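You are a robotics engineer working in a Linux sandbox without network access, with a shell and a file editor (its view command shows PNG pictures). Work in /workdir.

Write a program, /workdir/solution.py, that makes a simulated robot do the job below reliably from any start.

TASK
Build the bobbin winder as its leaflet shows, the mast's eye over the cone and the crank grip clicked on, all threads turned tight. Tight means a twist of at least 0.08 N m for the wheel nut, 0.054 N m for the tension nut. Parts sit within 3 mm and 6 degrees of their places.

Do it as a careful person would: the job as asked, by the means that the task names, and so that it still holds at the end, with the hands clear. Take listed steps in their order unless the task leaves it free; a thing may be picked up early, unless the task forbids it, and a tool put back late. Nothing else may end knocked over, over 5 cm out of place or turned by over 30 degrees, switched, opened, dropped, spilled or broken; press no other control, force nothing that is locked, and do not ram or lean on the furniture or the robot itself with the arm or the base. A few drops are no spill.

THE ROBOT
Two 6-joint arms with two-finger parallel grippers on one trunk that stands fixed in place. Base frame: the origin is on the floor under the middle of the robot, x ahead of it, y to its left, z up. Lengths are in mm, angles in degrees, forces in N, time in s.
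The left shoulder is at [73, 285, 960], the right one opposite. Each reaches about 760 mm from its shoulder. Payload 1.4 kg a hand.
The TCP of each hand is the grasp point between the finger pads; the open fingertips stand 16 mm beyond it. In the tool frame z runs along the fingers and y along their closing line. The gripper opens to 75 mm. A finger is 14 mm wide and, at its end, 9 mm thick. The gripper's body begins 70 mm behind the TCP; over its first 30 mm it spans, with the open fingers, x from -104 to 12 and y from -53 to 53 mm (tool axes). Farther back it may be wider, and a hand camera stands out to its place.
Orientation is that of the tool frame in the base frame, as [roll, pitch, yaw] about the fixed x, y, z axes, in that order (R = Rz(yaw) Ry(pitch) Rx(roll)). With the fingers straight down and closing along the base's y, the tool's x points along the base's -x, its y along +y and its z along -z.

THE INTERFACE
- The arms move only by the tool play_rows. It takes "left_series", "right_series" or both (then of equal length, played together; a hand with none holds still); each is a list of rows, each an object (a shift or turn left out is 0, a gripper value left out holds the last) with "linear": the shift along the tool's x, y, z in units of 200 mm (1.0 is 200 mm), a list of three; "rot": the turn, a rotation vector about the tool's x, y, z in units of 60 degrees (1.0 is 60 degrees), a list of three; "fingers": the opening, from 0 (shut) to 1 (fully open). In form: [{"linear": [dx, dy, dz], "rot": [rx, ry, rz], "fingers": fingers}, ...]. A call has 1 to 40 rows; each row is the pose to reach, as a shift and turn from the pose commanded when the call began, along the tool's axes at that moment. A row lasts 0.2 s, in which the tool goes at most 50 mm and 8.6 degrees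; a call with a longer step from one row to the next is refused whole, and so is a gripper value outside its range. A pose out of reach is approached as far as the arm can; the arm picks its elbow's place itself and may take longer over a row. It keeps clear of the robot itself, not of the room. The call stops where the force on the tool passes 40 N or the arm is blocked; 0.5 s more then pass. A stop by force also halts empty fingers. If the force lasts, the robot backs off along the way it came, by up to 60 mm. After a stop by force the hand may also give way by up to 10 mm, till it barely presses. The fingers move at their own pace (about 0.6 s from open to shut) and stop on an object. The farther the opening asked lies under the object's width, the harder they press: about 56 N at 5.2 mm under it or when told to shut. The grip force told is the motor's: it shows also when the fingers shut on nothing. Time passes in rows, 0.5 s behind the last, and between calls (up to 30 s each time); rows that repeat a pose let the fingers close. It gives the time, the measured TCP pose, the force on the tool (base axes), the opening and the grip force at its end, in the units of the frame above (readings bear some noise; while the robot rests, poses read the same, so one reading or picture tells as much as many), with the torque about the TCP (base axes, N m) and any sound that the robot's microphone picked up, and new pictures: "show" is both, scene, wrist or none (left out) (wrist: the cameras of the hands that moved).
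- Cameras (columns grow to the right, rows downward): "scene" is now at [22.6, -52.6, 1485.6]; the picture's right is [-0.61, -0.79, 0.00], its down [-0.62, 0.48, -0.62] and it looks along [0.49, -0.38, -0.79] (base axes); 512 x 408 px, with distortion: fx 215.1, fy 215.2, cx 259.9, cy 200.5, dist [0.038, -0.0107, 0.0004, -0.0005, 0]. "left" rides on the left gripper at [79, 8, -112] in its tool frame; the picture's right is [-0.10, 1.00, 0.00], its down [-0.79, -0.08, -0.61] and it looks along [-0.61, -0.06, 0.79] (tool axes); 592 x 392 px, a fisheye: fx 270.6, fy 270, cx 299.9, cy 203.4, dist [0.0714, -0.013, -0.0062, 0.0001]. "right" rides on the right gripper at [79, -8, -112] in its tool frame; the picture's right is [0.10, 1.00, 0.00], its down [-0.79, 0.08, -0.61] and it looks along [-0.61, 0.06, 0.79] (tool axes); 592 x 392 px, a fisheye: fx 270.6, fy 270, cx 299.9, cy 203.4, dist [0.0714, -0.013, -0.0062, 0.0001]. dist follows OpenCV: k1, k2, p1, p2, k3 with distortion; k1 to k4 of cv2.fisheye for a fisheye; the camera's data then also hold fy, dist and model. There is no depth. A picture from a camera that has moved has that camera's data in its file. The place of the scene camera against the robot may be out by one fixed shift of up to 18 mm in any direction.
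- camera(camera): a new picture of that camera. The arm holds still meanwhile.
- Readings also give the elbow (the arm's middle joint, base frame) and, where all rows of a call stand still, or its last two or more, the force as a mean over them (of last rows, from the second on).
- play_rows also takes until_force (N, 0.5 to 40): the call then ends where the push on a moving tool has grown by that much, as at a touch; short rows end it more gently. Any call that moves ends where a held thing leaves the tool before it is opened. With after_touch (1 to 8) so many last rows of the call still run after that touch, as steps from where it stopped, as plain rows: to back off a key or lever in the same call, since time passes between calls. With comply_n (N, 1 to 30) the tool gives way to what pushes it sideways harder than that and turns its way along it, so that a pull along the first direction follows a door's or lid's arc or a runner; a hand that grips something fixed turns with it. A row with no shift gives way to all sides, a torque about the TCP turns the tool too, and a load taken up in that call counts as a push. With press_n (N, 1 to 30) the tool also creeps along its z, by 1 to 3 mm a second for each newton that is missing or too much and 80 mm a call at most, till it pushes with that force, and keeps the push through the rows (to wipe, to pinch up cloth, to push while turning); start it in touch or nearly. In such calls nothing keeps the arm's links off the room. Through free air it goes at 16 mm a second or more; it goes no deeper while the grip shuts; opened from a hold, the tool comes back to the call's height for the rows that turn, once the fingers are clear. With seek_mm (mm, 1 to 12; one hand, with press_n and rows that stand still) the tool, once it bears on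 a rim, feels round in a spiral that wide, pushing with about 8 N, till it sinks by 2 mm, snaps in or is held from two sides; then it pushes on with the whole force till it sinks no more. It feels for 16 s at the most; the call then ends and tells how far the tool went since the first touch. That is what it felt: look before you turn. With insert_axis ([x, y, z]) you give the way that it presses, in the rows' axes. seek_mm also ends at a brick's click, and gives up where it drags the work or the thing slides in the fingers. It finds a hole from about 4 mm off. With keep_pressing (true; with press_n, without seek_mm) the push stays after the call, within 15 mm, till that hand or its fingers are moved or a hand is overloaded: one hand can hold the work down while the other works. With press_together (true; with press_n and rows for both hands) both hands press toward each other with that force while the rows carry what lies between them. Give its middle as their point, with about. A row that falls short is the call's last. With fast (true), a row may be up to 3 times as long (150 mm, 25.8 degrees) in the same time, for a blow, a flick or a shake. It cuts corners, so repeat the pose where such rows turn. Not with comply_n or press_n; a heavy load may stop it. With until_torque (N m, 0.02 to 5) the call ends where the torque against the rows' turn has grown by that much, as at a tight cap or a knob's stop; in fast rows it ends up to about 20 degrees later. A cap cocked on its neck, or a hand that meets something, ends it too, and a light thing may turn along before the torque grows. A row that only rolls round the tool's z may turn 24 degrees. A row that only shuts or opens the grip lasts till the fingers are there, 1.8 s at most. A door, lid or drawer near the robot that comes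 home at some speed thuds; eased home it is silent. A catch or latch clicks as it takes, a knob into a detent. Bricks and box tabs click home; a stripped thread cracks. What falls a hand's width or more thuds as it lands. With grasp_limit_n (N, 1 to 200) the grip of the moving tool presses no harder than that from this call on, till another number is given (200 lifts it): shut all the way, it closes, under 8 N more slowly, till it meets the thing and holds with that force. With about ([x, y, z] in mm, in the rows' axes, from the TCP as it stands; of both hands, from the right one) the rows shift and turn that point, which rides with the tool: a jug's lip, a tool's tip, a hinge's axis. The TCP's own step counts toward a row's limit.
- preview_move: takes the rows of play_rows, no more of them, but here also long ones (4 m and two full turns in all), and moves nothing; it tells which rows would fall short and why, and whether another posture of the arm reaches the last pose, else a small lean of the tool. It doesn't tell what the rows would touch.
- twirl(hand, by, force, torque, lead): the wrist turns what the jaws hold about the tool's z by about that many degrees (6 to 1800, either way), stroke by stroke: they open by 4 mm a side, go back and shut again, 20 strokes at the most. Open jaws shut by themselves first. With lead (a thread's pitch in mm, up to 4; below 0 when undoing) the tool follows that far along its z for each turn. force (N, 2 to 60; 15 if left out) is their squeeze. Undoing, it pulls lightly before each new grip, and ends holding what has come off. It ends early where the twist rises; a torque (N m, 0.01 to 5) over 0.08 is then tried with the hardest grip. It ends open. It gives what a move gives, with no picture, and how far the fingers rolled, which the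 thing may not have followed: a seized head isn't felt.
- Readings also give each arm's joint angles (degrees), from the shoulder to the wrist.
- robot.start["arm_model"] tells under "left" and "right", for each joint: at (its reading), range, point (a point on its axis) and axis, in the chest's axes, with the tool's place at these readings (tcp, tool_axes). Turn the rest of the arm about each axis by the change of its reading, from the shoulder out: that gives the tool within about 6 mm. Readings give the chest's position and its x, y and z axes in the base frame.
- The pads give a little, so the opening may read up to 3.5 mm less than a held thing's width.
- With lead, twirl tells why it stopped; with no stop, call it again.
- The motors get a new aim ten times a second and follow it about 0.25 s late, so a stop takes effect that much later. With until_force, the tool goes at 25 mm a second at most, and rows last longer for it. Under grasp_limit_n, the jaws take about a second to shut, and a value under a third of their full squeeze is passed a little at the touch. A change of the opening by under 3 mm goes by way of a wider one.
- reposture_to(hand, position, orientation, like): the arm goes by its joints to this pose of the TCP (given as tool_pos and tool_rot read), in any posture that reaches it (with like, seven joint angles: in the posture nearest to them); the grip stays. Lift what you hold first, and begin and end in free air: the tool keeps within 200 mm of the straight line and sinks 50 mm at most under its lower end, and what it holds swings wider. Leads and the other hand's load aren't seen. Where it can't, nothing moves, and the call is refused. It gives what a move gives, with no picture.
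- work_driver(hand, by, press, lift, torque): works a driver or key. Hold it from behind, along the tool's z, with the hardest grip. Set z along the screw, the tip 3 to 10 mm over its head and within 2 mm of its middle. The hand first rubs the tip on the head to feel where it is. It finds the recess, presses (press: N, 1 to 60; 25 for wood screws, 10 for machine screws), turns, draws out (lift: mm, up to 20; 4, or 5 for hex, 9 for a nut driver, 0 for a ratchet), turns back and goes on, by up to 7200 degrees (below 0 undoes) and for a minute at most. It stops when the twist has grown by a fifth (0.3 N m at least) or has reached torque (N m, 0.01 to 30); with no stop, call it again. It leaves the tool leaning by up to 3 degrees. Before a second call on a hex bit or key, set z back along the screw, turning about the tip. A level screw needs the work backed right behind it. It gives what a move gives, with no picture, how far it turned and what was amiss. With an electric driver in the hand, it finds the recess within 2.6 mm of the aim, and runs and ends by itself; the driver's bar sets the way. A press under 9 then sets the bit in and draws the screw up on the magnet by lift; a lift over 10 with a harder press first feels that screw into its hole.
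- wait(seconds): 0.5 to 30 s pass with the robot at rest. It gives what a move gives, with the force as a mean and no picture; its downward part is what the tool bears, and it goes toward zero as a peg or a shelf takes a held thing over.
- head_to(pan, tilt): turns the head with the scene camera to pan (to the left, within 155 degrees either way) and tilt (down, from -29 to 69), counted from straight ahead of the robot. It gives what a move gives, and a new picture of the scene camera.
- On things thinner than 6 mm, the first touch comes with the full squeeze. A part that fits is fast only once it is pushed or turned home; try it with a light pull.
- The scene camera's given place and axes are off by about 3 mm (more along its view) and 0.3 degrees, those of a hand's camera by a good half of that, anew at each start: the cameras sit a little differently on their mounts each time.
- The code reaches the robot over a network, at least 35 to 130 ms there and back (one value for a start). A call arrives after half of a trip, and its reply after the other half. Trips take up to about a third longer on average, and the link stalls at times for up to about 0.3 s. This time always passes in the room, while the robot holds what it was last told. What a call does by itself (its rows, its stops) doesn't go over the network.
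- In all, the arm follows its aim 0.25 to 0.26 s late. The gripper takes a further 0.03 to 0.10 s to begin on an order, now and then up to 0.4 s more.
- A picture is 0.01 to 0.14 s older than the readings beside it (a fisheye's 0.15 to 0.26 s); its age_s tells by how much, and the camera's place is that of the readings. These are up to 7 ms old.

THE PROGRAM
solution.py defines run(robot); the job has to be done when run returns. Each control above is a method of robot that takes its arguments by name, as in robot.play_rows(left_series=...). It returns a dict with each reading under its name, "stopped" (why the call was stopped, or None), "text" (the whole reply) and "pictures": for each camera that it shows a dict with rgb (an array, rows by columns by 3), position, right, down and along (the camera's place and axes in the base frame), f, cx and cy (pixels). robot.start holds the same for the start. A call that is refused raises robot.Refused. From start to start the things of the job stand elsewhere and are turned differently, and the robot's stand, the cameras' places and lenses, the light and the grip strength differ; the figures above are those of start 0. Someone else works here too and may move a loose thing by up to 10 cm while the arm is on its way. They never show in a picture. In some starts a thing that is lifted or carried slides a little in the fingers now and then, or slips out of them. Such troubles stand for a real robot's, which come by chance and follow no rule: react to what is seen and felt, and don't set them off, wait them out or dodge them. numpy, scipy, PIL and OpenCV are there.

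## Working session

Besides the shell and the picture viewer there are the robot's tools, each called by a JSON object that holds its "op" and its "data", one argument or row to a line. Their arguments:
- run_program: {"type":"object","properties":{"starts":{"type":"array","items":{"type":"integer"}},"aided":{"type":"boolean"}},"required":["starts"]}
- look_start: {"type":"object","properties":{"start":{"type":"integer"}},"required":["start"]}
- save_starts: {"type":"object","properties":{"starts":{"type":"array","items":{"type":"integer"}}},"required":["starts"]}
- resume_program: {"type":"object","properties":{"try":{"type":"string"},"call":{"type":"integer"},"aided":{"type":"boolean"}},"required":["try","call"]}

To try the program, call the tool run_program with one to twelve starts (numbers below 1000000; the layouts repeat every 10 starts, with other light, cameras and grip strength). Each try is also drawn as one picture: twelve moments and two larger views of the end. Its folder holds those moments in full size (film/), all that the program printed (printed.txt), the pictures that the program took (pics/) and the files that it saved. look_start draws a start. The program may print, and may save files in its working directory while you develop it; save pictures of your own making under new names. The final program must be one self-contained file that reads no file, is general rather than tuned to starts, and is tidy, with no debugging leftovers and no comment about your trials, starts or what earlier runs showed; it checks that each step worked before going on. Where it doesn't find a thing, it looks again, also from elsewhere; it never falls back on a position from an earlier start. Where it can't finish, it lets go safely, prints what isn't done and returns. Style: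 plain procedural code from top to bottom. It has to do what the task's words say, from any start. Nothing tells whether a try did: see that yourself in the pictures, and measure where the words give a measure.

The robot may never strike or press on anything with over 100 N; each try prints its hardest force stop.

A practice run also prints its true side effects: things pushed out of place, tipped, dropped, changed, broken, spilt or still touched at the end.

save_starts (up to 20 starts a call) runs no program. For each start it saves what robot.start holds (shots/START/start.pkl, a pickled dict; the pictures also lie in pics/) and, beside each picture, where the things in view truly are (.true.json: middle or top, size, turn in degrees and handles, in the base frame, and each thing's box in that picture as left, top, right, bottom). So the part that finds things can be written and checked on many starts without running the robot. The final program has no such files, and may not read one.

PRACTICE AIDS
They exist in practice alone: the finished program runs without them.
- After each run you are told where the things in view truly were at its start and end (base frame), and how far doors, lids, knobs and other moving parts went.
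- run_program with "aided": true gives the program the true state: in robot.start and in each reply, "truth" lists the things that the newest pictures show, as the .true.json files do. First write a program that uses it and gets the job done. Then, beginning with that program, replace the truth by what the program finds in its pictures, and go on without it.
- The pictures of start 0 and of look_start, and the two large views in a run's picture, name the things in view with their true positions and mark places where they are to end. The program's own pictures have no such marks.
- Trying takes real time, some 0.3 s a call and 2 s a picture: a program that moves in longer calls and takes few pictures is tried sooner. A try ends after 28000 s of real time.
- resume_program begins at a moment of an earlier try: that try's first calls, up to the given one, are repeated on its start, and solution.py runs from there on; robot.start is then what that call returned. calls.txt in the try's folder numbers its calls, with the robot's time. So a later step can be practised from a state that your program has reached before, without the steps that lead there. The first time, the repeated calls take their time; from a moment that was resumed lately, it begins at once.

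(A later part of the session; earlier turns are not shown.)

```bash
cd /workdir; cat src/d_see.py
```

```text
# ------------------------------------------------------------------ pictures

# Ridges of the +y finger that show in its hand's camera, from the pad outward.
FINGER_BACK = np.array([(5.9, 2.7, 14.7), (7.75, 6.4, -14.3), (8.4, 14.5, -35.3)])
FINGER_FRONT = np.array([(-6.4, 0, 14.7), (-17.1, 0, 2.7), (-34.6, 0, -24.3)])


def camera_pose(picture):
    left, _, right = np.linalg.svd(np.column_stack([picture["right"], picture["down"], picture["along"]]))
    return pose(left @ right, picture["position"])


def project(view, points):
    """Pixels of points that are given in the camera's frame."""
    lens, k = view.lens, view.lens["dist"]
    x, y, z = np.moveaxis(points, -1, 0)
    r = np.hypot(x, y) + 1e-9
    if lens["model"] == "fisheye":
        angle = np.minimum(np.arctan2(r, z), 1.5)
        scale = angle * np.polyval([*k[::-1], 1], angle ** 2) / r
        x, y = x * scale, y * scale
    else:
        x, y = x / np.maximum(z, r / 1.8), y / np.maximum(z, r / 1.8)
        q = x * x + y * y
        scale = np.polyval([k[4], k[1], k[0], 1], q)
        x, y = x * scale + 2 * k[2] * x * y + k[3] * (q + 2 * x * x), y * scale + k[2] * (q + 2 * y * y) + 2 * k[3] * x * y
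    return np.stack([x * lens["f"] + lens["cx"], y * lens["fy"] + lens["cy"]], -1)


def pixels(view, points):
    return project(view, apply(inv(view.T), points))


def rays(view, uv):
    """Directions in the base frame of these pixels."""
    lens = view.lens
    matrix = np.array([[lens["f"], 0, lens["cx"]], [0, lens["fy"], lens["cy"]], [0, 0, 1]])
    undistort = cv2.fisheye.undistortPoints if lens["model"] == "fisheye" else cv2.undistortPoints
    xy = undistort(np.array(uv, float).reshape(-1, 1, 2), matrix, np.array(lens["dist"], float))[:, 0]
    return unit(np.column_stack([xy, np.ones(len(xy))])) @ view.T[:3, :3].T


def at_height(view, uv, z):
    along = rays(view, uv)
    return view.T[:3, 3] + along * ((z - view.T[2, 3]) / np.minimum(along[:, 2:], -0.02))


def sample(image, uv, smooth=cv2.INTER_LINEAR):
    """The image's values at these pixels; zero outside it."""
    flat = np.reshape(uv, (-1, 2)).astype(np.float32)
    padded = np.resize(flat, (len(flat) // 1024 + 1, 1024, 2))
    values = cv2.remap(image, padded, None, smooth).reshape(-1, *image.shape[2:])
    return values[:len(flat)].reshape(np.shape(uv)[:-1] + image.shape[2:])


def shown(view, uv):
    return sample(view.open, uv, cv2.INTER_NEAREST) > 0


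def mount(hand, fault=None):
    """The camera's pose in the tool frame."""
    arm = job.arms[hand]
    return arm.mount @ motion((arm.fault if fault is None else fault)[..., 6:12])


def eye_of(view, fault=None):
    return tool_at(view.hand, view.q + bend(view.hand, view.q, view.play, fault), fault) @ mount(view.hand, fault)


def view_of(picture, hand=None):
    """A picture with its camera's pose and a mask of the pixels that the hand leaves open."""
    lens = {key: picture[key] for key in ("f", "fy", "cx", "cy", "dist", "model")}
    view = Record(rgb=picture["rgb"], lens=lens, hand=hand, T=camera_pose(picture), maps={})
    logs = cv2.GaussianBlur(np.log(view.rgb.astype(np.float32) + 20), (0, 0), 0.9)
    view.slopes = cv2.Sobel(logs, -1, 1, 0) / 8, cv2.Sobel(logs, -1, 0, 1) / 8
    view.open = np.zeros(view.rgb.shape[:2], np.uint8)
    view.open[3:-3, 3:-3] = 1
    if hand:
        arm = job.arms[hand]
        view.q, view.play, view.width = arm.q, arm.play, arm.width
        view.T = eye_of(view)
        rows, columns = np.indices(view.open.shape)
        view.open[np.hypot(columns - lens["cx"], rows - lens["cy"]) > 300] = 0
        hidden = np.zeros_like(view.open)
        hidden[272:, 125:475] = 1
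        outline = np.vstack([[(6, 0, 15)], FINGER_BACK, [(8, 23, -48), (8, 26, -66), (-20, 20, -75), (-60, 0, -62)], FINGER_FRONT[::-1]])
        for side in (1, -1):
            finger = (outline + [0, arm.width / 2, 0]) * [1, side, 1]
            cv2.fillPoly(hidden, [project(view, apply(inv(mount(hand)), finger)).round().astype(np.int32)], 1)
        view.open[cv2.dilate(hidden, np.ones((5, 5), np.uint8)) > 0] = 0
    return view


def look(hand):
    return view_of(job.robot.camera(camera=hand)["pictures"][hand], hand)


# ------------------------------------------------------------------ outlines

def circuit(s, gap):
    """Centres and outward directions of points round a solid."""
    a, b = s.half
    count = max(4, int(np.pi / 2 * s.r.max() / gap)) if s.r.max() > 1 else 1
    corners = np.array([(a, b), (-a, b), (-a, -b), (a, -b), (a, b)])
    centres, angles = [], []
    for k in range(4):
        straight = int(np.ceil(norm(corners[k + 1] - corners[k]) / gap))
        share = np.r_[np.zeros(count), (np.arange(straight) + 0.5) / max(straight, 1)]
        centres.append(corners[k] + share[:, None] * (corners[k + 1] - corners[k]))
        angles.append((k + np.r_[(np.arange(count) + 0.5) / count, np.ones(straight)]) * np.pi / 2)
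    centres, angles = np.vstack(centres), np.concatenate(angles)
    return np.column_stack([centres, 0 * angles]), np.column_stack([np.cos(angles), np.sin(angles), 0 * angles])


def solid_edges(s, eye, gap):
    """Rows of place, tangent, outward direction and weight (1 for the outline, 0.5 for a ridge)."""
    eye = apply(inv(s.T), eye)
    centres, out = circuit(s, gap)
    r, z = np.r_[s.bore, s.r, s.bore, s.bore], np.r_[s.z[0], s.z, s.z[-1], s.z[0]]
    dr, dz = np.diff(r), np.diff(z)
    length = np.hypot(dr, dz) + 1e-9
    nr, nz = dz / length, -dr / length
    facing = nr[:, None] * (np.sum((eye - centres) * out, 1) - r[:-1, None]) + nz[:, None] * (eye[2] - z[:-1, None])
    rows = []
    for i in range(1, len(r) - (1 if s.bore else 2)):
        below, above = facing[i - 1] > 0, facing[i] > 0
        if dr[i - 1] * dz[i] - dz[i - 1] * dr[i] > 0:
            sharp = nr[i - 1] * nr[i] + nz[i - 1] * nz[i] < 0.75
            rows.append(np.column_stack([centres + r[i] * out + z[i] * UP, np.cross(UP, out),
                                         unit((nr[i - 1] + nr[i]) * out + (nz[i - 1] + nz[i]) * UP),
                                         np.where(below != above, 1, 0.5)])[(below != above) | (below & sharp)])
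    for i in np.flatnonzero(dz[:len(r) - 3] > 1.5):
        following = np.roll(facing[i], -1)
        for k in np.flatnonzero((facing[i] > 0) != (following > 0)):
            share, j = facing[i, k] / (facing[i, k] - following[k]), (k + 1) % len(out)
            side, centre = unit(out[k] + share * (out[j] - out[k])), centres[k if abs(out[k, :2]).min() > 1e-6 else j]
            count = int(length[i] / gap) + 1
            along = (np.arange(count)[:, None] + 0.5) / count
            rest = np.r_[unit(dr[i] * side + dz[i] * UP), nr[i] * side + nz[i] * UP, 1]
            rows.append(np.column_stack([centre + (r[i] + along * dr[i]) * side + (z[i] + along * dz[i]) * UP, np.tile(rest, (count, 1))]))
    E = np.vstack(rows)
    return np.column_stack([apply(s.T, E[:, :3]), E[:, 3:6] @ s.T[:3, :3].T, E[:, 6:9] @ s.T[:3, :3].T, E[:, 9]])


def hides(s, points, eye, grow=0.0):
    """Which points the solid hides from the eye."""
    back = inv(s.T)
    points = apply(back, points)
    way = apply(back, eye) - points
    way[abs(way) < 1e-6] = 1e-6
    wide = s.half + s.r.max() + grow
    a, b = (np.r_[-wide, s.z[0] - grow] - points) / way, (np.r_[wide, s.z[-1] + grow] - points) / way
    enter, leave = np.maximum(np.minimum(a, b).max(1), 0), np.minimum(np.maximum(a, b).min(1), 1)
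    hit = leave > enter
    if hit.any():
        share = enter[hit, None] + (leave - enter)[hit, None] * (np.arange(24) + 0.5) / 24
        inside = points[hit, None] + share[..., None] * way[hit, None]
        radius = norm(np.maximum(abs(inside[..., :2]) - s.half, 0), axis=-1)
        hit[hit] = ((radius < np.interp(inside[..., 2], s.z, s.r) + grow) & (radius >= s.bore - grow)).any(1)
    return hit


def outline(view, shape, T, cover=()):
    """The edges of a shape at T that neither it nor the solids in cover hide, in the shape's frame."""
    eye = apply(inv(T), view.T[:3, 3])
    gap = np.clip(norm(eye) / 130, 1, 3)
    E = np.vstack([solid_edges(s, eye, gap * (2.5 if s.half.max() > 20 else 1)) for s in shape])
    for s in shape:
        E = E[~hides(s, E[:, :3] + 0.3 * E[:, 6:9] + 0.3 * unit(eye - E[:, :3]), eye)]
    for s in cover:
        E = E[~hides(s, apply(T, E[:, :3] + 2.5 * unit(eye - E[:, :3])), view.T[:3, 3], 0.8)]
    return E


def in_picture(view, E, T):
    """Pixels and outward normals of edge points."""
    seen = inv(view.T) @ T
    uv, ahead, outside = project(view, apply(seen, E[:, :3] + 0.1 * np.array([0 * E[:, :3], E[:, 3:6], E[:, 6:9]])))
    normal = unit(ahead - uv)[:, ::-1] * [1, -1]
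    return uv, normal * np.where(np.sum(normal * (outside - uv), 1) < 0, -1, 1)[:, None]


def nearest_edges(image, uv, normal, reach):
    """Distance along each normal to the likeliest edge in the picture, and that edge's contrast."""
    offsets = np.arange(-reach - 1, reach + 1.01, 0.5)
    colours = sample(image, uv[:, None] + offsets[:, None] * normal[:, None], cv2.INTER_CUBIC)
    slope = norm(colours[:, 2:] - colours[:, :-2], axis=2)
    contrast = (slope / (colours[:, 1:-1].mean(2) + 25))[:, 1:-1]
    contrast = contrast * ((slope[:, 1:-1] >= slope[:, :-2]) & (slope[:, 1:-1] > slope[:, 2:]))
    best = np.argmax(np.clip(contrast, 0, 0.15) ** 0.5 * np.exp(-0.5 * (offsets[2:-2] / (0.6 * reach)) ** 2), 1)
    i = np.arange(len(uv))
    a, b, c = slope[i, best], slope[i, best + 1], slope[i, best + 2]
    return offsets[best + 2] + 0.25 * np.clip((a - c) / np.minimum(a - 2 * b + c, -1e-6), -1, 1), contrast[i, best]


def fit_edges(view, edges_at, T, spread, reaches, expected=None):
    """Fits edges to the picture from the pose T on. spread is the doubt about the expected pose.

    Gives the pose, what the picture tells about it (info), the share of edges that were met
    (score) and their number.
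    """
    image, expected, grown = view.rgb.astype(np.float32), T if expected is None else expected, 0.0
    prior = np.zeros((7, 7))
    prior[:6, :6], prior[6, 6] = inv(spread) if np.ndim(spread) == 2 else np.diag(1 / np.square(spread)), 1 / 0.3 ** 2
    for reach in reaches:
        E, uv, normal = edges_at(T)
        if len(E) < 8:
            return Record(T=expected, info=np.zeros((6, 6)), score=0.0, count=0, view=view)
        offset, contrast = nearest_edges(image, uv, normal, reach)
        offset = offset - grown
        met = np.clip(contrast / 0.06, 0, 1) ** 2 / (1 + (offset / (0.3 * reach + 0.2)) ** 2) ** 2
        moved = project(view, apply(inv(view.T) @ T, E[:, :3] + 0.05 * np.eye(3)[:, None]))
        slopes = np.sum((moved - uv) * normal, -1).T / 0.05
        J = np.column_stack([np.radians(np.cross(E[:, :3], slopes)), slopes, np.ones(len(E))])
        weight = met * E[:, 9] / (0.45 * reach) ** 2
        info = J.T @ (J * weight[:, None])
        step = np.linalg.solve(info + prior, J.T @ (weight * offset) - prior @ np.r_[step_of(inv(expected) @ T), grown])
        T, grown = T @ motion(step[:6]), grown + step[6]
    info = info[:6, :6] - np.outer(info[6, :6], info[6, :6]) / (info[6, 6] + prior[6, 6])
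    return Record(T=T, info=info, score=np.average(met, weights=E[:, 9]), count=len(E), view=view)


def visible_edges(view, shape, T, cover):
    E = outline(view, shape, T, cover)
    uv, normal = in_picture(view, E, T)
    keep = shown(view, uv)
    return E[keep], uv[keep], normal[keep]


def edge_strength(view, uv, normal):
    across = sample(view.slopes[0], uv) * normal[..., :1] + sample(view.slopes[1], uv) * normal[..., 1:]
    return np.minimum(norm(across, axis=-1), 0.1)


def fit(view, shape, T, spread, search=0.0, cover=(), guesses=(np.eye(4),)):
    """Fits a shape that is expected at T. Each guess about it is first shifted by up to search mm on the level."""
    starts, distance = [(0, T)], norm(T[:3, 3] - view.T[:3, 3])
    if search:
        grid = np.arange(0, search + 0.1, distance / 200)
        grid = np.r_[-grid[:0:-1], grid]
        shifts = np.stack(np.meshgrid(grid, grid, [0]), -1).reshape(-1, 3)
        for start in T @ np.array(guesses):
            E, _, normal = visible_edges(view, shape, start, cover)
            some = slice(None, None, len(E) // 110 + 1)
            if len(E) > 8:
                places = pixels(view, apply(start, E[some, :3]) + shifts[:, None])
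                scores = (edge_strength(view, places, normal[some]) * shown(view, places)) @ E[some, 9] / E[some, 9].sum()
                scores *= 1 - 0.2 * (norm(shifts, axis=1) / search) ** 2
                starts.append((scores.max(), shift(*shifts[np.argmax(scores)]) @ start))
    reaches = (7, 5, 4, 3, 3, 2, 2) if len(guesses) > 1 else (4, 3, 3, 2, 2)
    return max((fit_edges(view, lambda at: visible_edges(view, shape, at, cover), start, spread, reaches, T)
                for _, start in sorted(starts, key=lambda s: -s[0])[:min(len(guesses), 4)]), key=lambda found: found.score)


def fit_fingers(view):
    rows = []
    for ridge, out in ((FINGER_BACK, (0, 1, 0)), (FINGER_FRONT, (-1, -1, 0))):
        for a, b in zip(ridge, ridge[1:]):
            points = a + np.linspace(0.08, 0.92, 12)[:, None] * (b - a) + [0, view.width / 2, 0]
            rows.append(np.column_stack([points, np.tile(np.r_[unit(b - a), out, 1], (12, 1))]))
    E = np.vstack(rows)
    E = np.vstack([E, E * [1, -1, 1, 1, -1, 1, 1, -1, 1, 1]])
    return fit_edges(view, lambda at: (E, *in_picture(view, E, at)), view.T @ inv(mount(view.hand)),
                     (0.3, 0.3, 0.3, 2, 2, 2), (8, 6, 4, 3, 2, 2))


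# ------------------------------------------------------------------ calibration

def remember(found, site=None):
    """Keeps a fit for the calibration: of a thing that stands at this site, or of the hand's own fingers."""
    view = found.view
    doubt = np.array([0.15, 0.15, 0.15, 0.6, 0.6, 0.6] if site else [0.1, 0.1, 0.1, 0.5, 0.5, 0.5])
    weight = found.info - found.info @ np.linalg.solve(found.info + np.diag(doubt ** -2), found.info)
    job.sightings.append(Record(hand=view.hand, q=view.q, play=view.play, seen=inv(view.T) @ found.T,
                                weight=weight, site=site, slopes=None))


def sighting_miss(s, fault):
    if s.site is None:
        return step_of(mount(s.hand, fault) @ s.seen)
    return step_of(inv(s.site.T) @ eye_of(s, fault) @ s.seen)


def calibrate():
    """Adjusts both arms' faults, and the sites, to all sightings."""
    sites, size = list({id(s.site): s.site for s in job.sightings if s.site}.values()), len(USUAL_FAULT)
    column = {id(site): 2 * size + 3 * i for i, site in enumerate(sites)}
    prior = np.r_[np.tile(FAULT_SPREAD, 2), np.full(3 * len(sites), 30.0)] ** -2
    for _ in range(3):
        info = np.diag(prior)
        pull = prior * np.concatenate([USUAL_FAULT - job.arms[hand].fault for hand in HANDS] + [np.zeros(3 * len(sites))])
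        for s in job.sightings:
            fault = job.arms[s.hand].fault
            miss = sighting_miss(s, fault)
            if s.slopes is None:
                s.slopes = (sighting_miss(s, fault + 0.01 * np.eye(size)) - miss).T / 0.01
            J, used = s.slopes, size * HANDS.index(s.hand) + np.arange(size)
            if s.site:
                J, used = np.column_stack([J, -np.eye(6)[:, 2:5]]), np.r_[used, column[id(s.site)] + np.arange(3)]
            weight = s.weight / (1 + miss @ s.weight @ miss / 20)
            info[np.ix_(used, used)] += J.T @ weight @ J
            pull[used] -= J.T @ weight @ miss
        step = np.linalg.solve(info, pull)
        for i, hand in enumerate(HANDS):
            job.arms[hand].fault = job.arms[hand].fault + step[size * i:size * (i + 1)]
        for site in sites:
            site.T = site.T @ motion(np.r_[0, 0, step[column[id(site)]:][:3], 0])
```

```bash
cd /workdir; cat src/e_room.py; cat dev/aid.py dev/hook.py dev/exp7.py dev/lg.sh
```

```text
# ------------------------------------------------------------------ the room

LEAFLET_WIDTH, LEAFLET_LEAN = 416.0, 20.0
LEAFLET = [solid([(0.1, 0), (0.1, 312)], at=turn("y", LEAFLET_LEAN) @ shift(1.5, 0, 0), half=(1.5, LEAFLET_WIDTH / 2))]
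TRUNK = [(box((-250, -400, 800), (165, 400, 855)), 8.0)] + [
    (solid([(55, -110), (55, 40)], at=shift(*shoulder(hand))), 8.0) for hand in HANDS]


def flat_map(view, frame, xs, ys):
    """The picture laid on a grid in the frame's xy plane, as log colours; NaN where it shows nothing."""
    x, y = np.meshgrid(xs, ys, indexing="ij")
    uv = pixels(view, apply(frame, np.stack([x, y, 0 * x], -1)))
    return np.where(shown(view, uv)[..., None], np.log(sample(view.rgb, uv).astype(np.float32) + 10), np.nan)


def band(grey, rows, columns):
    """For each cell, the mean over a rectangle that is given relative to it."""
    mean = cv2.blur(grey, (columns[1] - columns[0], rows[1] - rows[0]))
    return np.roll(mean, (-(rows[0] + rows[1]) // 2, -(columns[0] + columns[1]) // 2), (0, 1))


def best_place(view, centre, yaws, reach, rate, z=0.0):
    """The level pose round centre that rate likes best; rate gets a grey map with cells of 4 mm."""
    grid, best = np.arange(-reach - 300, reach + 300, 4.0), (-np.inf, None)
    for yaw in yaws:
        frame = shift(centre[0], centre[1], TABLE) @ turn("z", yaw)
        grey = flat_map(view, frame @ shift(0, 0, z), grid, grid).mean(2)
        scores = rate(np.nan_to_num(grey, nan=np.nanmedian(grey)).astype(np.float32))[75:-75, 75:-75]
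        i, j = np.unravel_index(np.argmax(scores), scores.shape)
        if scores[i, j] > best[0]:
            best = scores[i, j], frame @ shift(grid[i + 75], grid[j + 75], 0)
    return best


def rate_base(grey):
    """A dark, even plate of 260 x 100 mm with something lighter on all sides."""
    inside = np.maximum.reduce([band(grey, (a, a + 15), (-10, 10)) for a in (-30, -15, 0, 15)])
    sides = [band(grey, (a, a + 28), c) for a in (-28, 0) for c in ((-19, -15), (15, 19))]
    sides += [band(grey, r, (-10, 10)) for r in ((-39, -35), (35, 39))]
    steps = np.minimum(np.array(sides) - inside, 0.5)
    return steps.mean(0) + steps.min(0)


def rate_leaflet(grey):
    """The light foot of the leaflet, with the darker table before it."""
    steps = [band(grey, (0, 3), (c, c + 26)) - band(grey, (-3, 0), (c, c + 26)) for c in range(-52, 52, 26)]
    return np.minimum(steps, 0.7).mean(0)


def centre_leaflet(view, leaflet):
    """Shifts the leaflet along its foot to where its two sides show."""
    ys, half = np.arange(-340, 340, 2.0), int(LEAFLET_WIDTH / 4)
    grey = flat_map(view, leaflet @ turn("y", LEAFLET_LEAN - 90), np.arange(10, 150, 4.0), ys).mean(2)
    rise = np.clip(np.nan_to_num(grey[:, 4:] - grey[:, :-4]), -0.5, 0.5).sum(0)
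    return leaflet @ shift(0, ys[half + 2:][np.argmax(rise[:-2 * half] - rise[2 * half:])], 0)


def find_tape(view):
    """The bench's frame: on the rightmost yellow tape, with x along it and away from the robot."""
    ys, found = np.arange(-700, 500, 3.0), []
    for yaw in np.arange(-85, 85, 1.0):
        r, g, b = np.moveaxis(flat_map(view, turn("z", yaw) @ shift(0, 0, TABLE), np.arange(200, 900, 8.0), ys), 2, 0)
        yellow = np.nan_to_num(g - b - abs(r - g))
        ridge = np.clip(yellow - np.maximum(np.roll(yellow, 5, 1), np.roll(yellow, -5, 1)), -0.02, 0.25).mean(0)
        found += [(score, yaw, y) for score, y in zip(np.convolve(ridge, [0.25, 0.5, 0.25], "same"), ys) if score > 0.02]
    score, yaw, y = max(found, default=(0, 0, 0))
    score, yaw, y = max([f for f in found if f[0] > 0.6 * score and f[2] < y - 300] or [(score, yaw, y)])
    return score, turn("z", yaw) @ shift(0, y, TABLE)


def find_bench(view):
    """The poses of the bench (level with the leaflet's foot), the leaflet and the base, or None."""
    tape_score, bench = find_tape(view)
    yaw = heading(bench[:3, 0])
    leaflet_score, leaflet = max((best_place(view, apply(bench, (x, -250, 0)), yaw + np.arange(-7, 8), 100, rate_leaflet)
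                                  for x in (550, 700, 850)), key=lambda found: found[0])
    leaflet = centre_leaflet(view, leaflet)
    bench = bench @ shift((inv(bench) @ leaflet)[0, 3], 0, 0)
    _, base = best_place(view, apply(bench, (-170, -220, 0)), range(0, 180, 5), 140, rate_base, 15)
    base_score, base = best_place(view, base[:3, 3], heading(base[:3, 0]) + np.arange(-4, 5), 16, rate_base, 15)
    return (bench, leaflet, base) if tape_score > 0.04 and leaflet_score > 0.3 and base_score > 0.25 else None


def find_wall(views, bench):
    """How far right of the tape the table meets the side wall."""
    ys, steps = np.arange(-650, -550, 2.0), 0
    for view in views:
        grey = flat_map(view, bench, np.arange(-380, 120, 5.0), ys).mean(2)
        steps = steps + np.clip(np.nan_to_num(np.roll(grey, 3, 1) - np.roll(grey, -3, 1)), -0.3, 0.3).sum(0)
    return -ys[4:-4][np.argmax(np.convolve(steps, np.ones(5), "same")[4:-4])]


def set_room(bench, leaflet, wall, doubt):
    """Notes the fixed obstacles, each with a padding for the doubt about its place."""
    job.bench, job.leaflet, job.wall = bench, leaflet, wall
    other_leaflet = [solid([(0.1, 0), (0.1, 312)], at=turn("y", LEAFLET_LEAN) @ shift(1.5, 380, 0), half=(1.5, 300))]
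    job.room = [(box((-400, -1200, 700), (1500, 1200, TABLE)), 0.0), *TRUNK,
                (placed([box((-1500, -wall - 200, -100), (900, -wall, 900))], bench)[0], doubt),
                (placed(LEAFLET, leaflet)[0], doubt), (placed(other_leaflet, bench)[0], 22.0)]


def sight_gaps(eyes, target, slabs):
    """How narrowly the line from each eye to the target passes the obstacles."""
    share = np.linspace(0.1, 0.88, 20)[:, None]
    return clearance(eyes[..., None, :] + share * (target - eyes[..., None, :]), np.zeros(20), slabs, 15.0).min(-1)


def viewpoints(hand, target, distances):
    """Free tool poses from which the hand's camera shows the target above the fingers."""
    distance, tilt, yaw = (a.ravel() for a in np.meshgrid(distances, range(-30, 50, 10), range(-60, 61, 15)))
    middle = apply(job.arms[hand].mount, unit(np.array([0, -0.38, 1])) * distance[:, None])
    tools = shift(*target) @ pointing(heading(target - shoulder(hand)) + yaw, tilt) @ pose(place=-middle)
    tools = tools[gaps_at(hand, tools, 75, obstacles(hand, parked=True), load_of(hand)).min(-1) > 25]
    return tools[sight_gaps((tools @ mount(hand))[:, :3, 3], target, slabs_of(TRUNK)) > 0] if len(tools) else tools


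def rate_views(hand, target, distance, before=(), skip=()):
    """Viewpoints and their costs: best from this distance, steeply, and not as in the pictures before."""
    tools = viewpoints(hand, target, distance * np.array([1, 1.2, 1.5, 1.9]))
    if not len(tools):
        return tools, np.zeros(0)
    eyes = (tools @ mount(hand))[:, :3, 3]
    away = unit(eyes - target)
    cost = norm(eyes - target, axis=1) / distance + 1.2 * (1 - away[:, 2]) + (joints_for(hand, tools)[:, 5] / 130) ** 2
    cost += np.maximum(10 - sight_gaps(eyes, target, obstacles(skip=skip, room=False)), 0) / 8
    for view in before:
        cost += np.maximum(0.7 - norm(away - unit(view.T[:3, 3] - target), axis=1), 0) * 2
    return tools, cost


def look_at(target, distance, hands=HANDS, before=(), skip=()):
    """A picture of the target from the hand that sees it best."""
    options = [(c + 0.15 * is_parked(hand), hand, T) for hand in hands for T, c in zip(*rate_views(hand, target, distance, before, skip))]
    if not options:
        raise Trouble("no hand can look at that place")
    _, hand, T = min(options, key=lambda option: option[0])
    travel(hand, T, None if job.arms[hand].holds else 75)
    return look(hand)


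def scan_bench():
    """Pictures that cover the bench between the leaflet, the wall and the other kit."""
    targets = [apply(job.bench, (x, y, 10)) for y, xs in zip(np.linspace(30, 110 - job.wall, 3), [(-130, -320), (-320, -130), (-70, -300)])
               for x in xs]
    return [look_at(target, 270) for target in targets]


def others(thing, near, reach=260):
    """The solids of the other things round a place."""
    return [s for t in job.things if t is not thing and t.T is not None and norm(where(t)[:2, 3] - near[:2]) < reach
            for s in placed(t.shape, where(t))]


def sight_base(view, search=0.0, keep=True):
    """Fits the base in a picture, widening the search as needed, and keeps a good fit for the calibration."""
    base, cover = job.base, others(job.base, job.base.T[:3, 3])
    found = fit(view, base.shape, base.T, (0.6, 0.6, 0.6, 3, 3, 2), 0, cover)
    if search > 0 or found.score < 0.55:
        wide = [turn("z", a) @ shift(0, 0, z) for a in (-6, -3, 0, 3, 6) for z in (-12, 0, 12)]
        again = fit(view, base.shape, base.T, (3, 3, 4, 30, 30, 12), search or 8, cover, wide if search else wide[7:8])
        found = again if again.score > found.score + 0.02 else found
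    found.good = found.score > 0.5 and found.count > 70
    if found.good and keep:
        remember(found, base)
    return found


def where(thing):
    for hand, arm in job.arms.items():
        if arm.holds is thing:
            return tool(hand) @ thing.in_hand
    return thing.T


def calibrate_arm(hand):
    """Looks at the base from several sides; gives the pictures."""
    spots, views, been = viewpoints(hand, job.base.T[:3, 3], (230, 300, 380, 470)), [], []
    if not len(spots):
        return views
    distance = norm(spots[:, :3, 3] - job.base.T[:3, 3], axis=1)
    joints = joints_for(hand, spots)
    been.append(np.argmin(abs(distance - 220) + 3 * abs(joints[:, 5]) + abs(lean(spots) - 170)))
    for _ in range(5):
        been.append(np.argmax(norm(joints[:, None] - joints[been], axis=2).min(1) - 0.15 * distance))
    for spot in spots[been[:1] + sorted(been[1:], key=lambda i: joints[i, 5])]:
        travel(hand, spot, 75)
        view = look(hand)
        fingers = fit_fingers(view)
        if fingers.score > 0.45:
            remember(fingers)
        known = sum(s.hand == hand and s.site is job.base for s in job.sightings)
        if not any(s.site for s in job.sightings):
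            job.base.T = max((job.base.T @ turn("z", a) for a in (0, 180)),
                             key=lambda T: fit(view, job.base.shape, T, (3, 3, 4, 30, 30, 10), 45).score)
        sight_base(view, 45 if known < 2 else 20)
        calibrate()
        views.append(view)
    return views


def new_thing(kind, T=None):
    thing = Record(kind=kind, shape=SHAPES[kind], T=T, doubt=None, seat=None)
    job.things.append(thing)
    return thing


def wake(robot):
    """Takes over the robot's start readings and draws both arms back."""
    vars(job).clear()
    vars(job).update(robot=robot, things=[], sightings=[], room=TRUNK, unknown=[], arms={
        hand: Record(q=None, aim=None, play=0.0, droop=np.zeros(6), fault=USUAL_FAULT, holds=None) for hand in HANDS})
    note_readings(robot.start)
    for hand, arm in job.arms.items():
        arm.mount = inv(arm.aim) @ camera_pose(robot.start["pictures"][hand])
    for hand in HANDS:
        take_over(hand, robot.start)
    for hand in HANDS:
        slide(hand, parking(hand), 25)


def survey_room():
    """Finds the bench and the base with the head camera, then calibrates both arms on the base."""
    first = job.robot.start["head pan, tilt"][0]
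    for pan, tilt in ((first, 55), (first - 20, 50), (first + 20, 50), (0, 45)):
        scene = view_of(call("head_to", pan=pan, tilt=tilt)["pictures"]["scene"])
        found = find_bench(scene)
        if found:
            break
    else:
        raise Trouble("the bench and the winder's base were not found")
    bench, leaflet, base = found
    wall = find_wall([scene], bench)
    set_room(bench, leaflet, wall, 25.0)
    job.base, views = new_thing("base", base), []
    job.unknown = [(placed([box((-430, -wall, 0), (0, 150, 80))], bench)[0], 0.0)]
    for hand in sorted(HANDS, key=lambda h: norm(shoulder(h) - base[:3, 3])):
        views += calibrate_arm(hand)[:1]
    for view in scan_bench():
        sight_base(view, 20)
        views.append(view)
    calibrate()
    for view in views:
        view.T = eye_of(view)
    offset = shift(*(job.base.T - base)[:3, 3])
    set_room(offset @ bench, offset @ leaflet, find_wall(views, offset @ bench), 7.0)
    return views

NAMES={'washer':'thrust washer','wheel':'drive wheel','wheel nut':'wheel nut','crank grip':'crank grip','spindle':'winder spindle','tyre':'rubber tyre','bobbin':'plastic bobbin','disc':'tension disc0','disc2':'tension disc1','spring':'tension spring','tension nut':'tension nut','rod':'cone rod','seat':'cone seat','cone':'winding cone'}
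def true_base():
    b=job.robot.truth.get('winder base'); return b and shift(*b['centre'][:2],TABLE)@turn('z',b['yaw'])
def true_of(part,origin=None):
    if true_base() is None or where(part) is None: return None
    n=NAMES.get(part.kind,'thread mast').rstrip('0'); off=true_base()@inv(job.base.T); p=apply(off,where(part)[:3,3])
    ts=[t for t in job.robot.newest if t['name']==n]
    if not ts: return None
    t=min(ts,key=lambda t:norm(np.array(t['centre'])-p)); c=apply(inv(true_base()),t['centre'])
    c=c-[0,0,t['size'][2]/2] if part.kind!='mast' else c-(inv(job.base.T)@where(part))[:3,:3]@[-29,-20.5,79]
    return np.r_[c-(0 if origin is None else origin),t['tilt'],wrap(t['yaw']-heading(true_base()[:3,0]))].round(1)
def inb(T): return (inv(job.base.T)@T)[:3,3]
def tl(T): return int(round(180-lean(T)))
def wrapf(name,after=None,before=None):
    f=globals()[name]
    def g(*a,**k):
        if before: before(*a,**k)
        r=f(*a,**k)
        if after: after(r,*a,**k)
        return r
    globals()[name]=g
_QUIET|={'sight_held_'}
def _m(r,hand,part,step,touching=False):
    log('  touch' if touching else '  near',r[1].round(1),'true',true_of(part,inb(first(step.host).T@shift(*step.at,step.mouth))),'lean',round(lean(where(part)),1),'slip',step_of(inv(part.grasped)@part.in_hand)[3:].round(1),'sc',job.hs,job.bs,'F',job.arms[hand].force.round(0))
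wrapf('measure',_m)
wrapf('sight_held',lambda r,*a,**k:setattr(job,'hs',round(r.score,2)))
wrapf('sight_base',lambda r,*a,**k:setattr(job,'bs',round(r.score,2)))
wrapf('pick',lambda r,hand,part,G:log(' picked w',job.arms[hand].width,'sc',job.hs,'slip',step_of(inv(part.grasped)@part.in_hand).round(1),'err',true_of(part,inb(where(part)))),lambda hand,part,G:log(' pick',part.kind,hand,'tilt',tl(part.T@G),'at',G[:3,3].round(0)))
def _ft(r,view,thing,search=0.):
    c=_sys._getframe(2).f_code.co_name; c2=_sys._getframe(3).f_code.co_name
    if c=='pick' or c2=='inspect': log('  see',thing.kind,c if c=='pick' else c2,'sc',r.score,'col',r.colour,'moved',(r.T-thing.T)[:3,3].round(1))
wrapf('fit_thing',_ft)
wrapf('find',lambda r,views,th:log(' find',th.kind,r,len(views),true_of(th,inb(th.T)) if r else ''))
wrapf('find_again',None,lambda th:log(' FIND AGAIN',th.kind))
wrapf('lay_down',lambda r,hand,part,T:log(' laid',part.kind,T[:3,3].round(0),'err',true_of(part,inb(T))))
wrapf('is_seated',lambda r,hand,part,step:log(' seated',r,'true',true_of(part,np.r_[inb(first(step.host).T@shift(*step.at,0))[:2],0])))
wrapf('sight_mounted',lambda r,view,base,thing,*a:log('   mounted',thing.kind,r.score,r.count,(inv(base)@r.T)[:3,3].round(1),'lean',round(lean(inv(base)@r.T),1)) if a else None)
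def _o(r,hand,centre,deg,*a,**k):
    if deg<0: log('  stroke',deg,'M',r[hand+'_moment'],'lag',(joints_for(hand,job.arms[hand].aim,AS_READ)-job.arms[hand].q-job.arms[hand].lead).round(1),'w',job.arms[hand].width,r['stopped'])
wrapf('orbit',_o)
wrapf('push_down',lambda r,hand,p,n:log('  push',n,'F',job.arms[hand].force,'tool',tool(hand)[:3,3].round(1)))
def _c(r,control,**k):
    s=[l for l in sounds() if l.strip() and 'picture' not in l]
    if r.get('stopped') or any(w in r['text'] for w in ('click','thud','crack','heard','sound')): log('  TEXT',r.get('stopped'),s)
wrapf('call',_c)
def begin(robot):
    wake(robot); views=survey_room()
    for h in HANDS: log(h,job.arms[h].fault.round(1),sum(s.hand==h and s.site is not None for s in job.sightings))
    if true_base() is not None: log('base off',step_of(inv(true_base())@job.base.T),'wall',job.wall)
    find_parts(views); job.unknown=[]; checkpoint('survey')
def do_steps(which,tries=3):
    out=''
    for i in which:
        step=STEPS[i]; part=next(t for t in job.things if t.kind==step.kind and (t.seat is None or t.kind=='mast')); ok=False
        for n in range(tries):
            log('STEP',i,step.kind,n)
            try:
                if fit_on(part,step): ok=True; break
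            except Trouble as e:
                log('TROUBLE',e)
                try: recover(part)
                except Trouble as e: log('TROUBLE in recover',e)
        out+=f'{step.kind}:{n if ok else "FAIL"} '
        if any(a.holds for a in job.arms.values()): break
        checkpoint(step.kind)
    print(out)

# ---- dev only
import pickle as _pk, time as _time, sys as _sys, traceback as _tb, os as _os
np.set_printoptions(precision=2,suppress=True,linewidth=200)
class _Proxy:
    def __init__(s,robot): s.r=robot; s.start=robot.start; s.Refused=robot.Refused; s.n=0; s.f=open('calls.pkl','wb'); s.truth={}; s.note('start',{},robot.start); s.last=robot.start
    def note(s,name,k,r):
        if r.get('truth'): s.newest=r['truth']
        for t in r.get('truth',[]):
            key=t['name']
            if key=='tension disc':
                ds=[k_ for k_ in s.truth if k_.startswith(key)]; near=[k_ for k_ in ds if norm(np.subtract(s.truth[k_]['centre'],t['centre']))<5]
                key=near[0] if near else key+str(len(ds))
            s.truth[key]=t
        rr=dict(r); rr['pictures']={c:{a:b for a,b in p.items() if a!='rgb'} for c,p in r.get('pictures',{}).items()}
        _pk.dump(('call',s.n,name,k,rr),s.f); s.f.flush(); s.last=r if 'clock' in r else s.last
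    def __getattr__(s,name):
        def f(**k):
            s.n+=1; r=getattr(s.r,name)(**k); s.note(name,k,r); return r
        return f
def log(*a):
    t=' '.join(str(round(float(x),2)) if isinstance(x,(float,np.floating)) else str(x) for x in a)
    with open('log.txt','a') as f: f.write(f'[{job.robot.n} {job.robot.last["clock"]:.0f}] {t}\n')
def save(*a): _pk.dump(a,job.robot.f); job.robot.f.flush()
_view_of=view_of
def view_of(picture,hand=None):
    v=_view_of(picture,hand); v.n=job.robot.n; save('view',v.n,{k:x for k,x in vars(v).items() if k not in('rgb','open','slopes','maps','tints')},{h:(a.fault,a.mount) for h,a in job.arms.items()}); return v
_fit=fit
def fit(view,shape,T,spread,search=0.,cover=(),guesses=(np.eye(4),)):
    f=_fit(view,shape,T,spread,search,cover,guesses); name=[k for k,x in SHAPES.items() if x is shape]; f.name=name
    if _sys._getframe(1).f_code.co_name not in _QUIET: save('fit',view.n,name[0] if name else shape,T,f.T,f.score,f.count,view.T,list(cover))
    return f
_QUIET=set()
def checkpoint(tag):
    log('CHECKPOINT',tag); st={k:v for k,v in vars(job).items() if k not in('robot',)}
    _pk.dump((st,job.robot.truth),open(f'ckpt_{job.robot.n}.pkl','wb'))
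def restore(robot,path):
    st,truth=_pk.load(open(path,'rb')); vars(job).clear(); vars(job).update(st); job.robot=robot; robot.truth=truth; robot.n=int(path.split('_')[-1][:-4]); robot.newest=[]
    for t in job.things:
        if t.kind in SHAPES and not getattr(t,'own_shape',False): t.shape=SHAPES[t.kind]
_run=globals().get('run')
def run(robot):
    p=_Proxy(robot); job.robot=p; t0=_time.process_time()
    try: (globals().get('main') or _run)(p)
    except Exception: log(_tb.format_exc()); print(_tb.format_exc()[-400:])
    log('END cpu',_time.process_time()-t0)
def sounds(): return [l for l in job.robot.last['text'].split(chr(10)) if not l.startswith(('left','right','chest','head','clock'))]
def resume(robot,run,n): restore(robot,_glob.glob(f'/workdir/runs/{run}_*/ckpt_{n}.pkl')[0])
import glob as _glob

def main(robot):
    begin(robot)
    k=int(_os.getcwd().split('start')[-1])%10
    do_steps({0:[0,1,2,3],3:[4,5,6,7,8,9,10],7:[11,12,13,14]}.get(k),2)
#!/bin/sh
# lg.sh start [from-line-pattern]
f=$(ls -d /workdir/runs/*_start$1 | tail -1)/log.txt
if [ -n "$2" ]; then sed -n "/$2/,\$p" $f; else cat $f; fi | sed 's/np.float64//g; s/  */ /g; s/\[ /[/g' | cut -c1-${W:-170}
```

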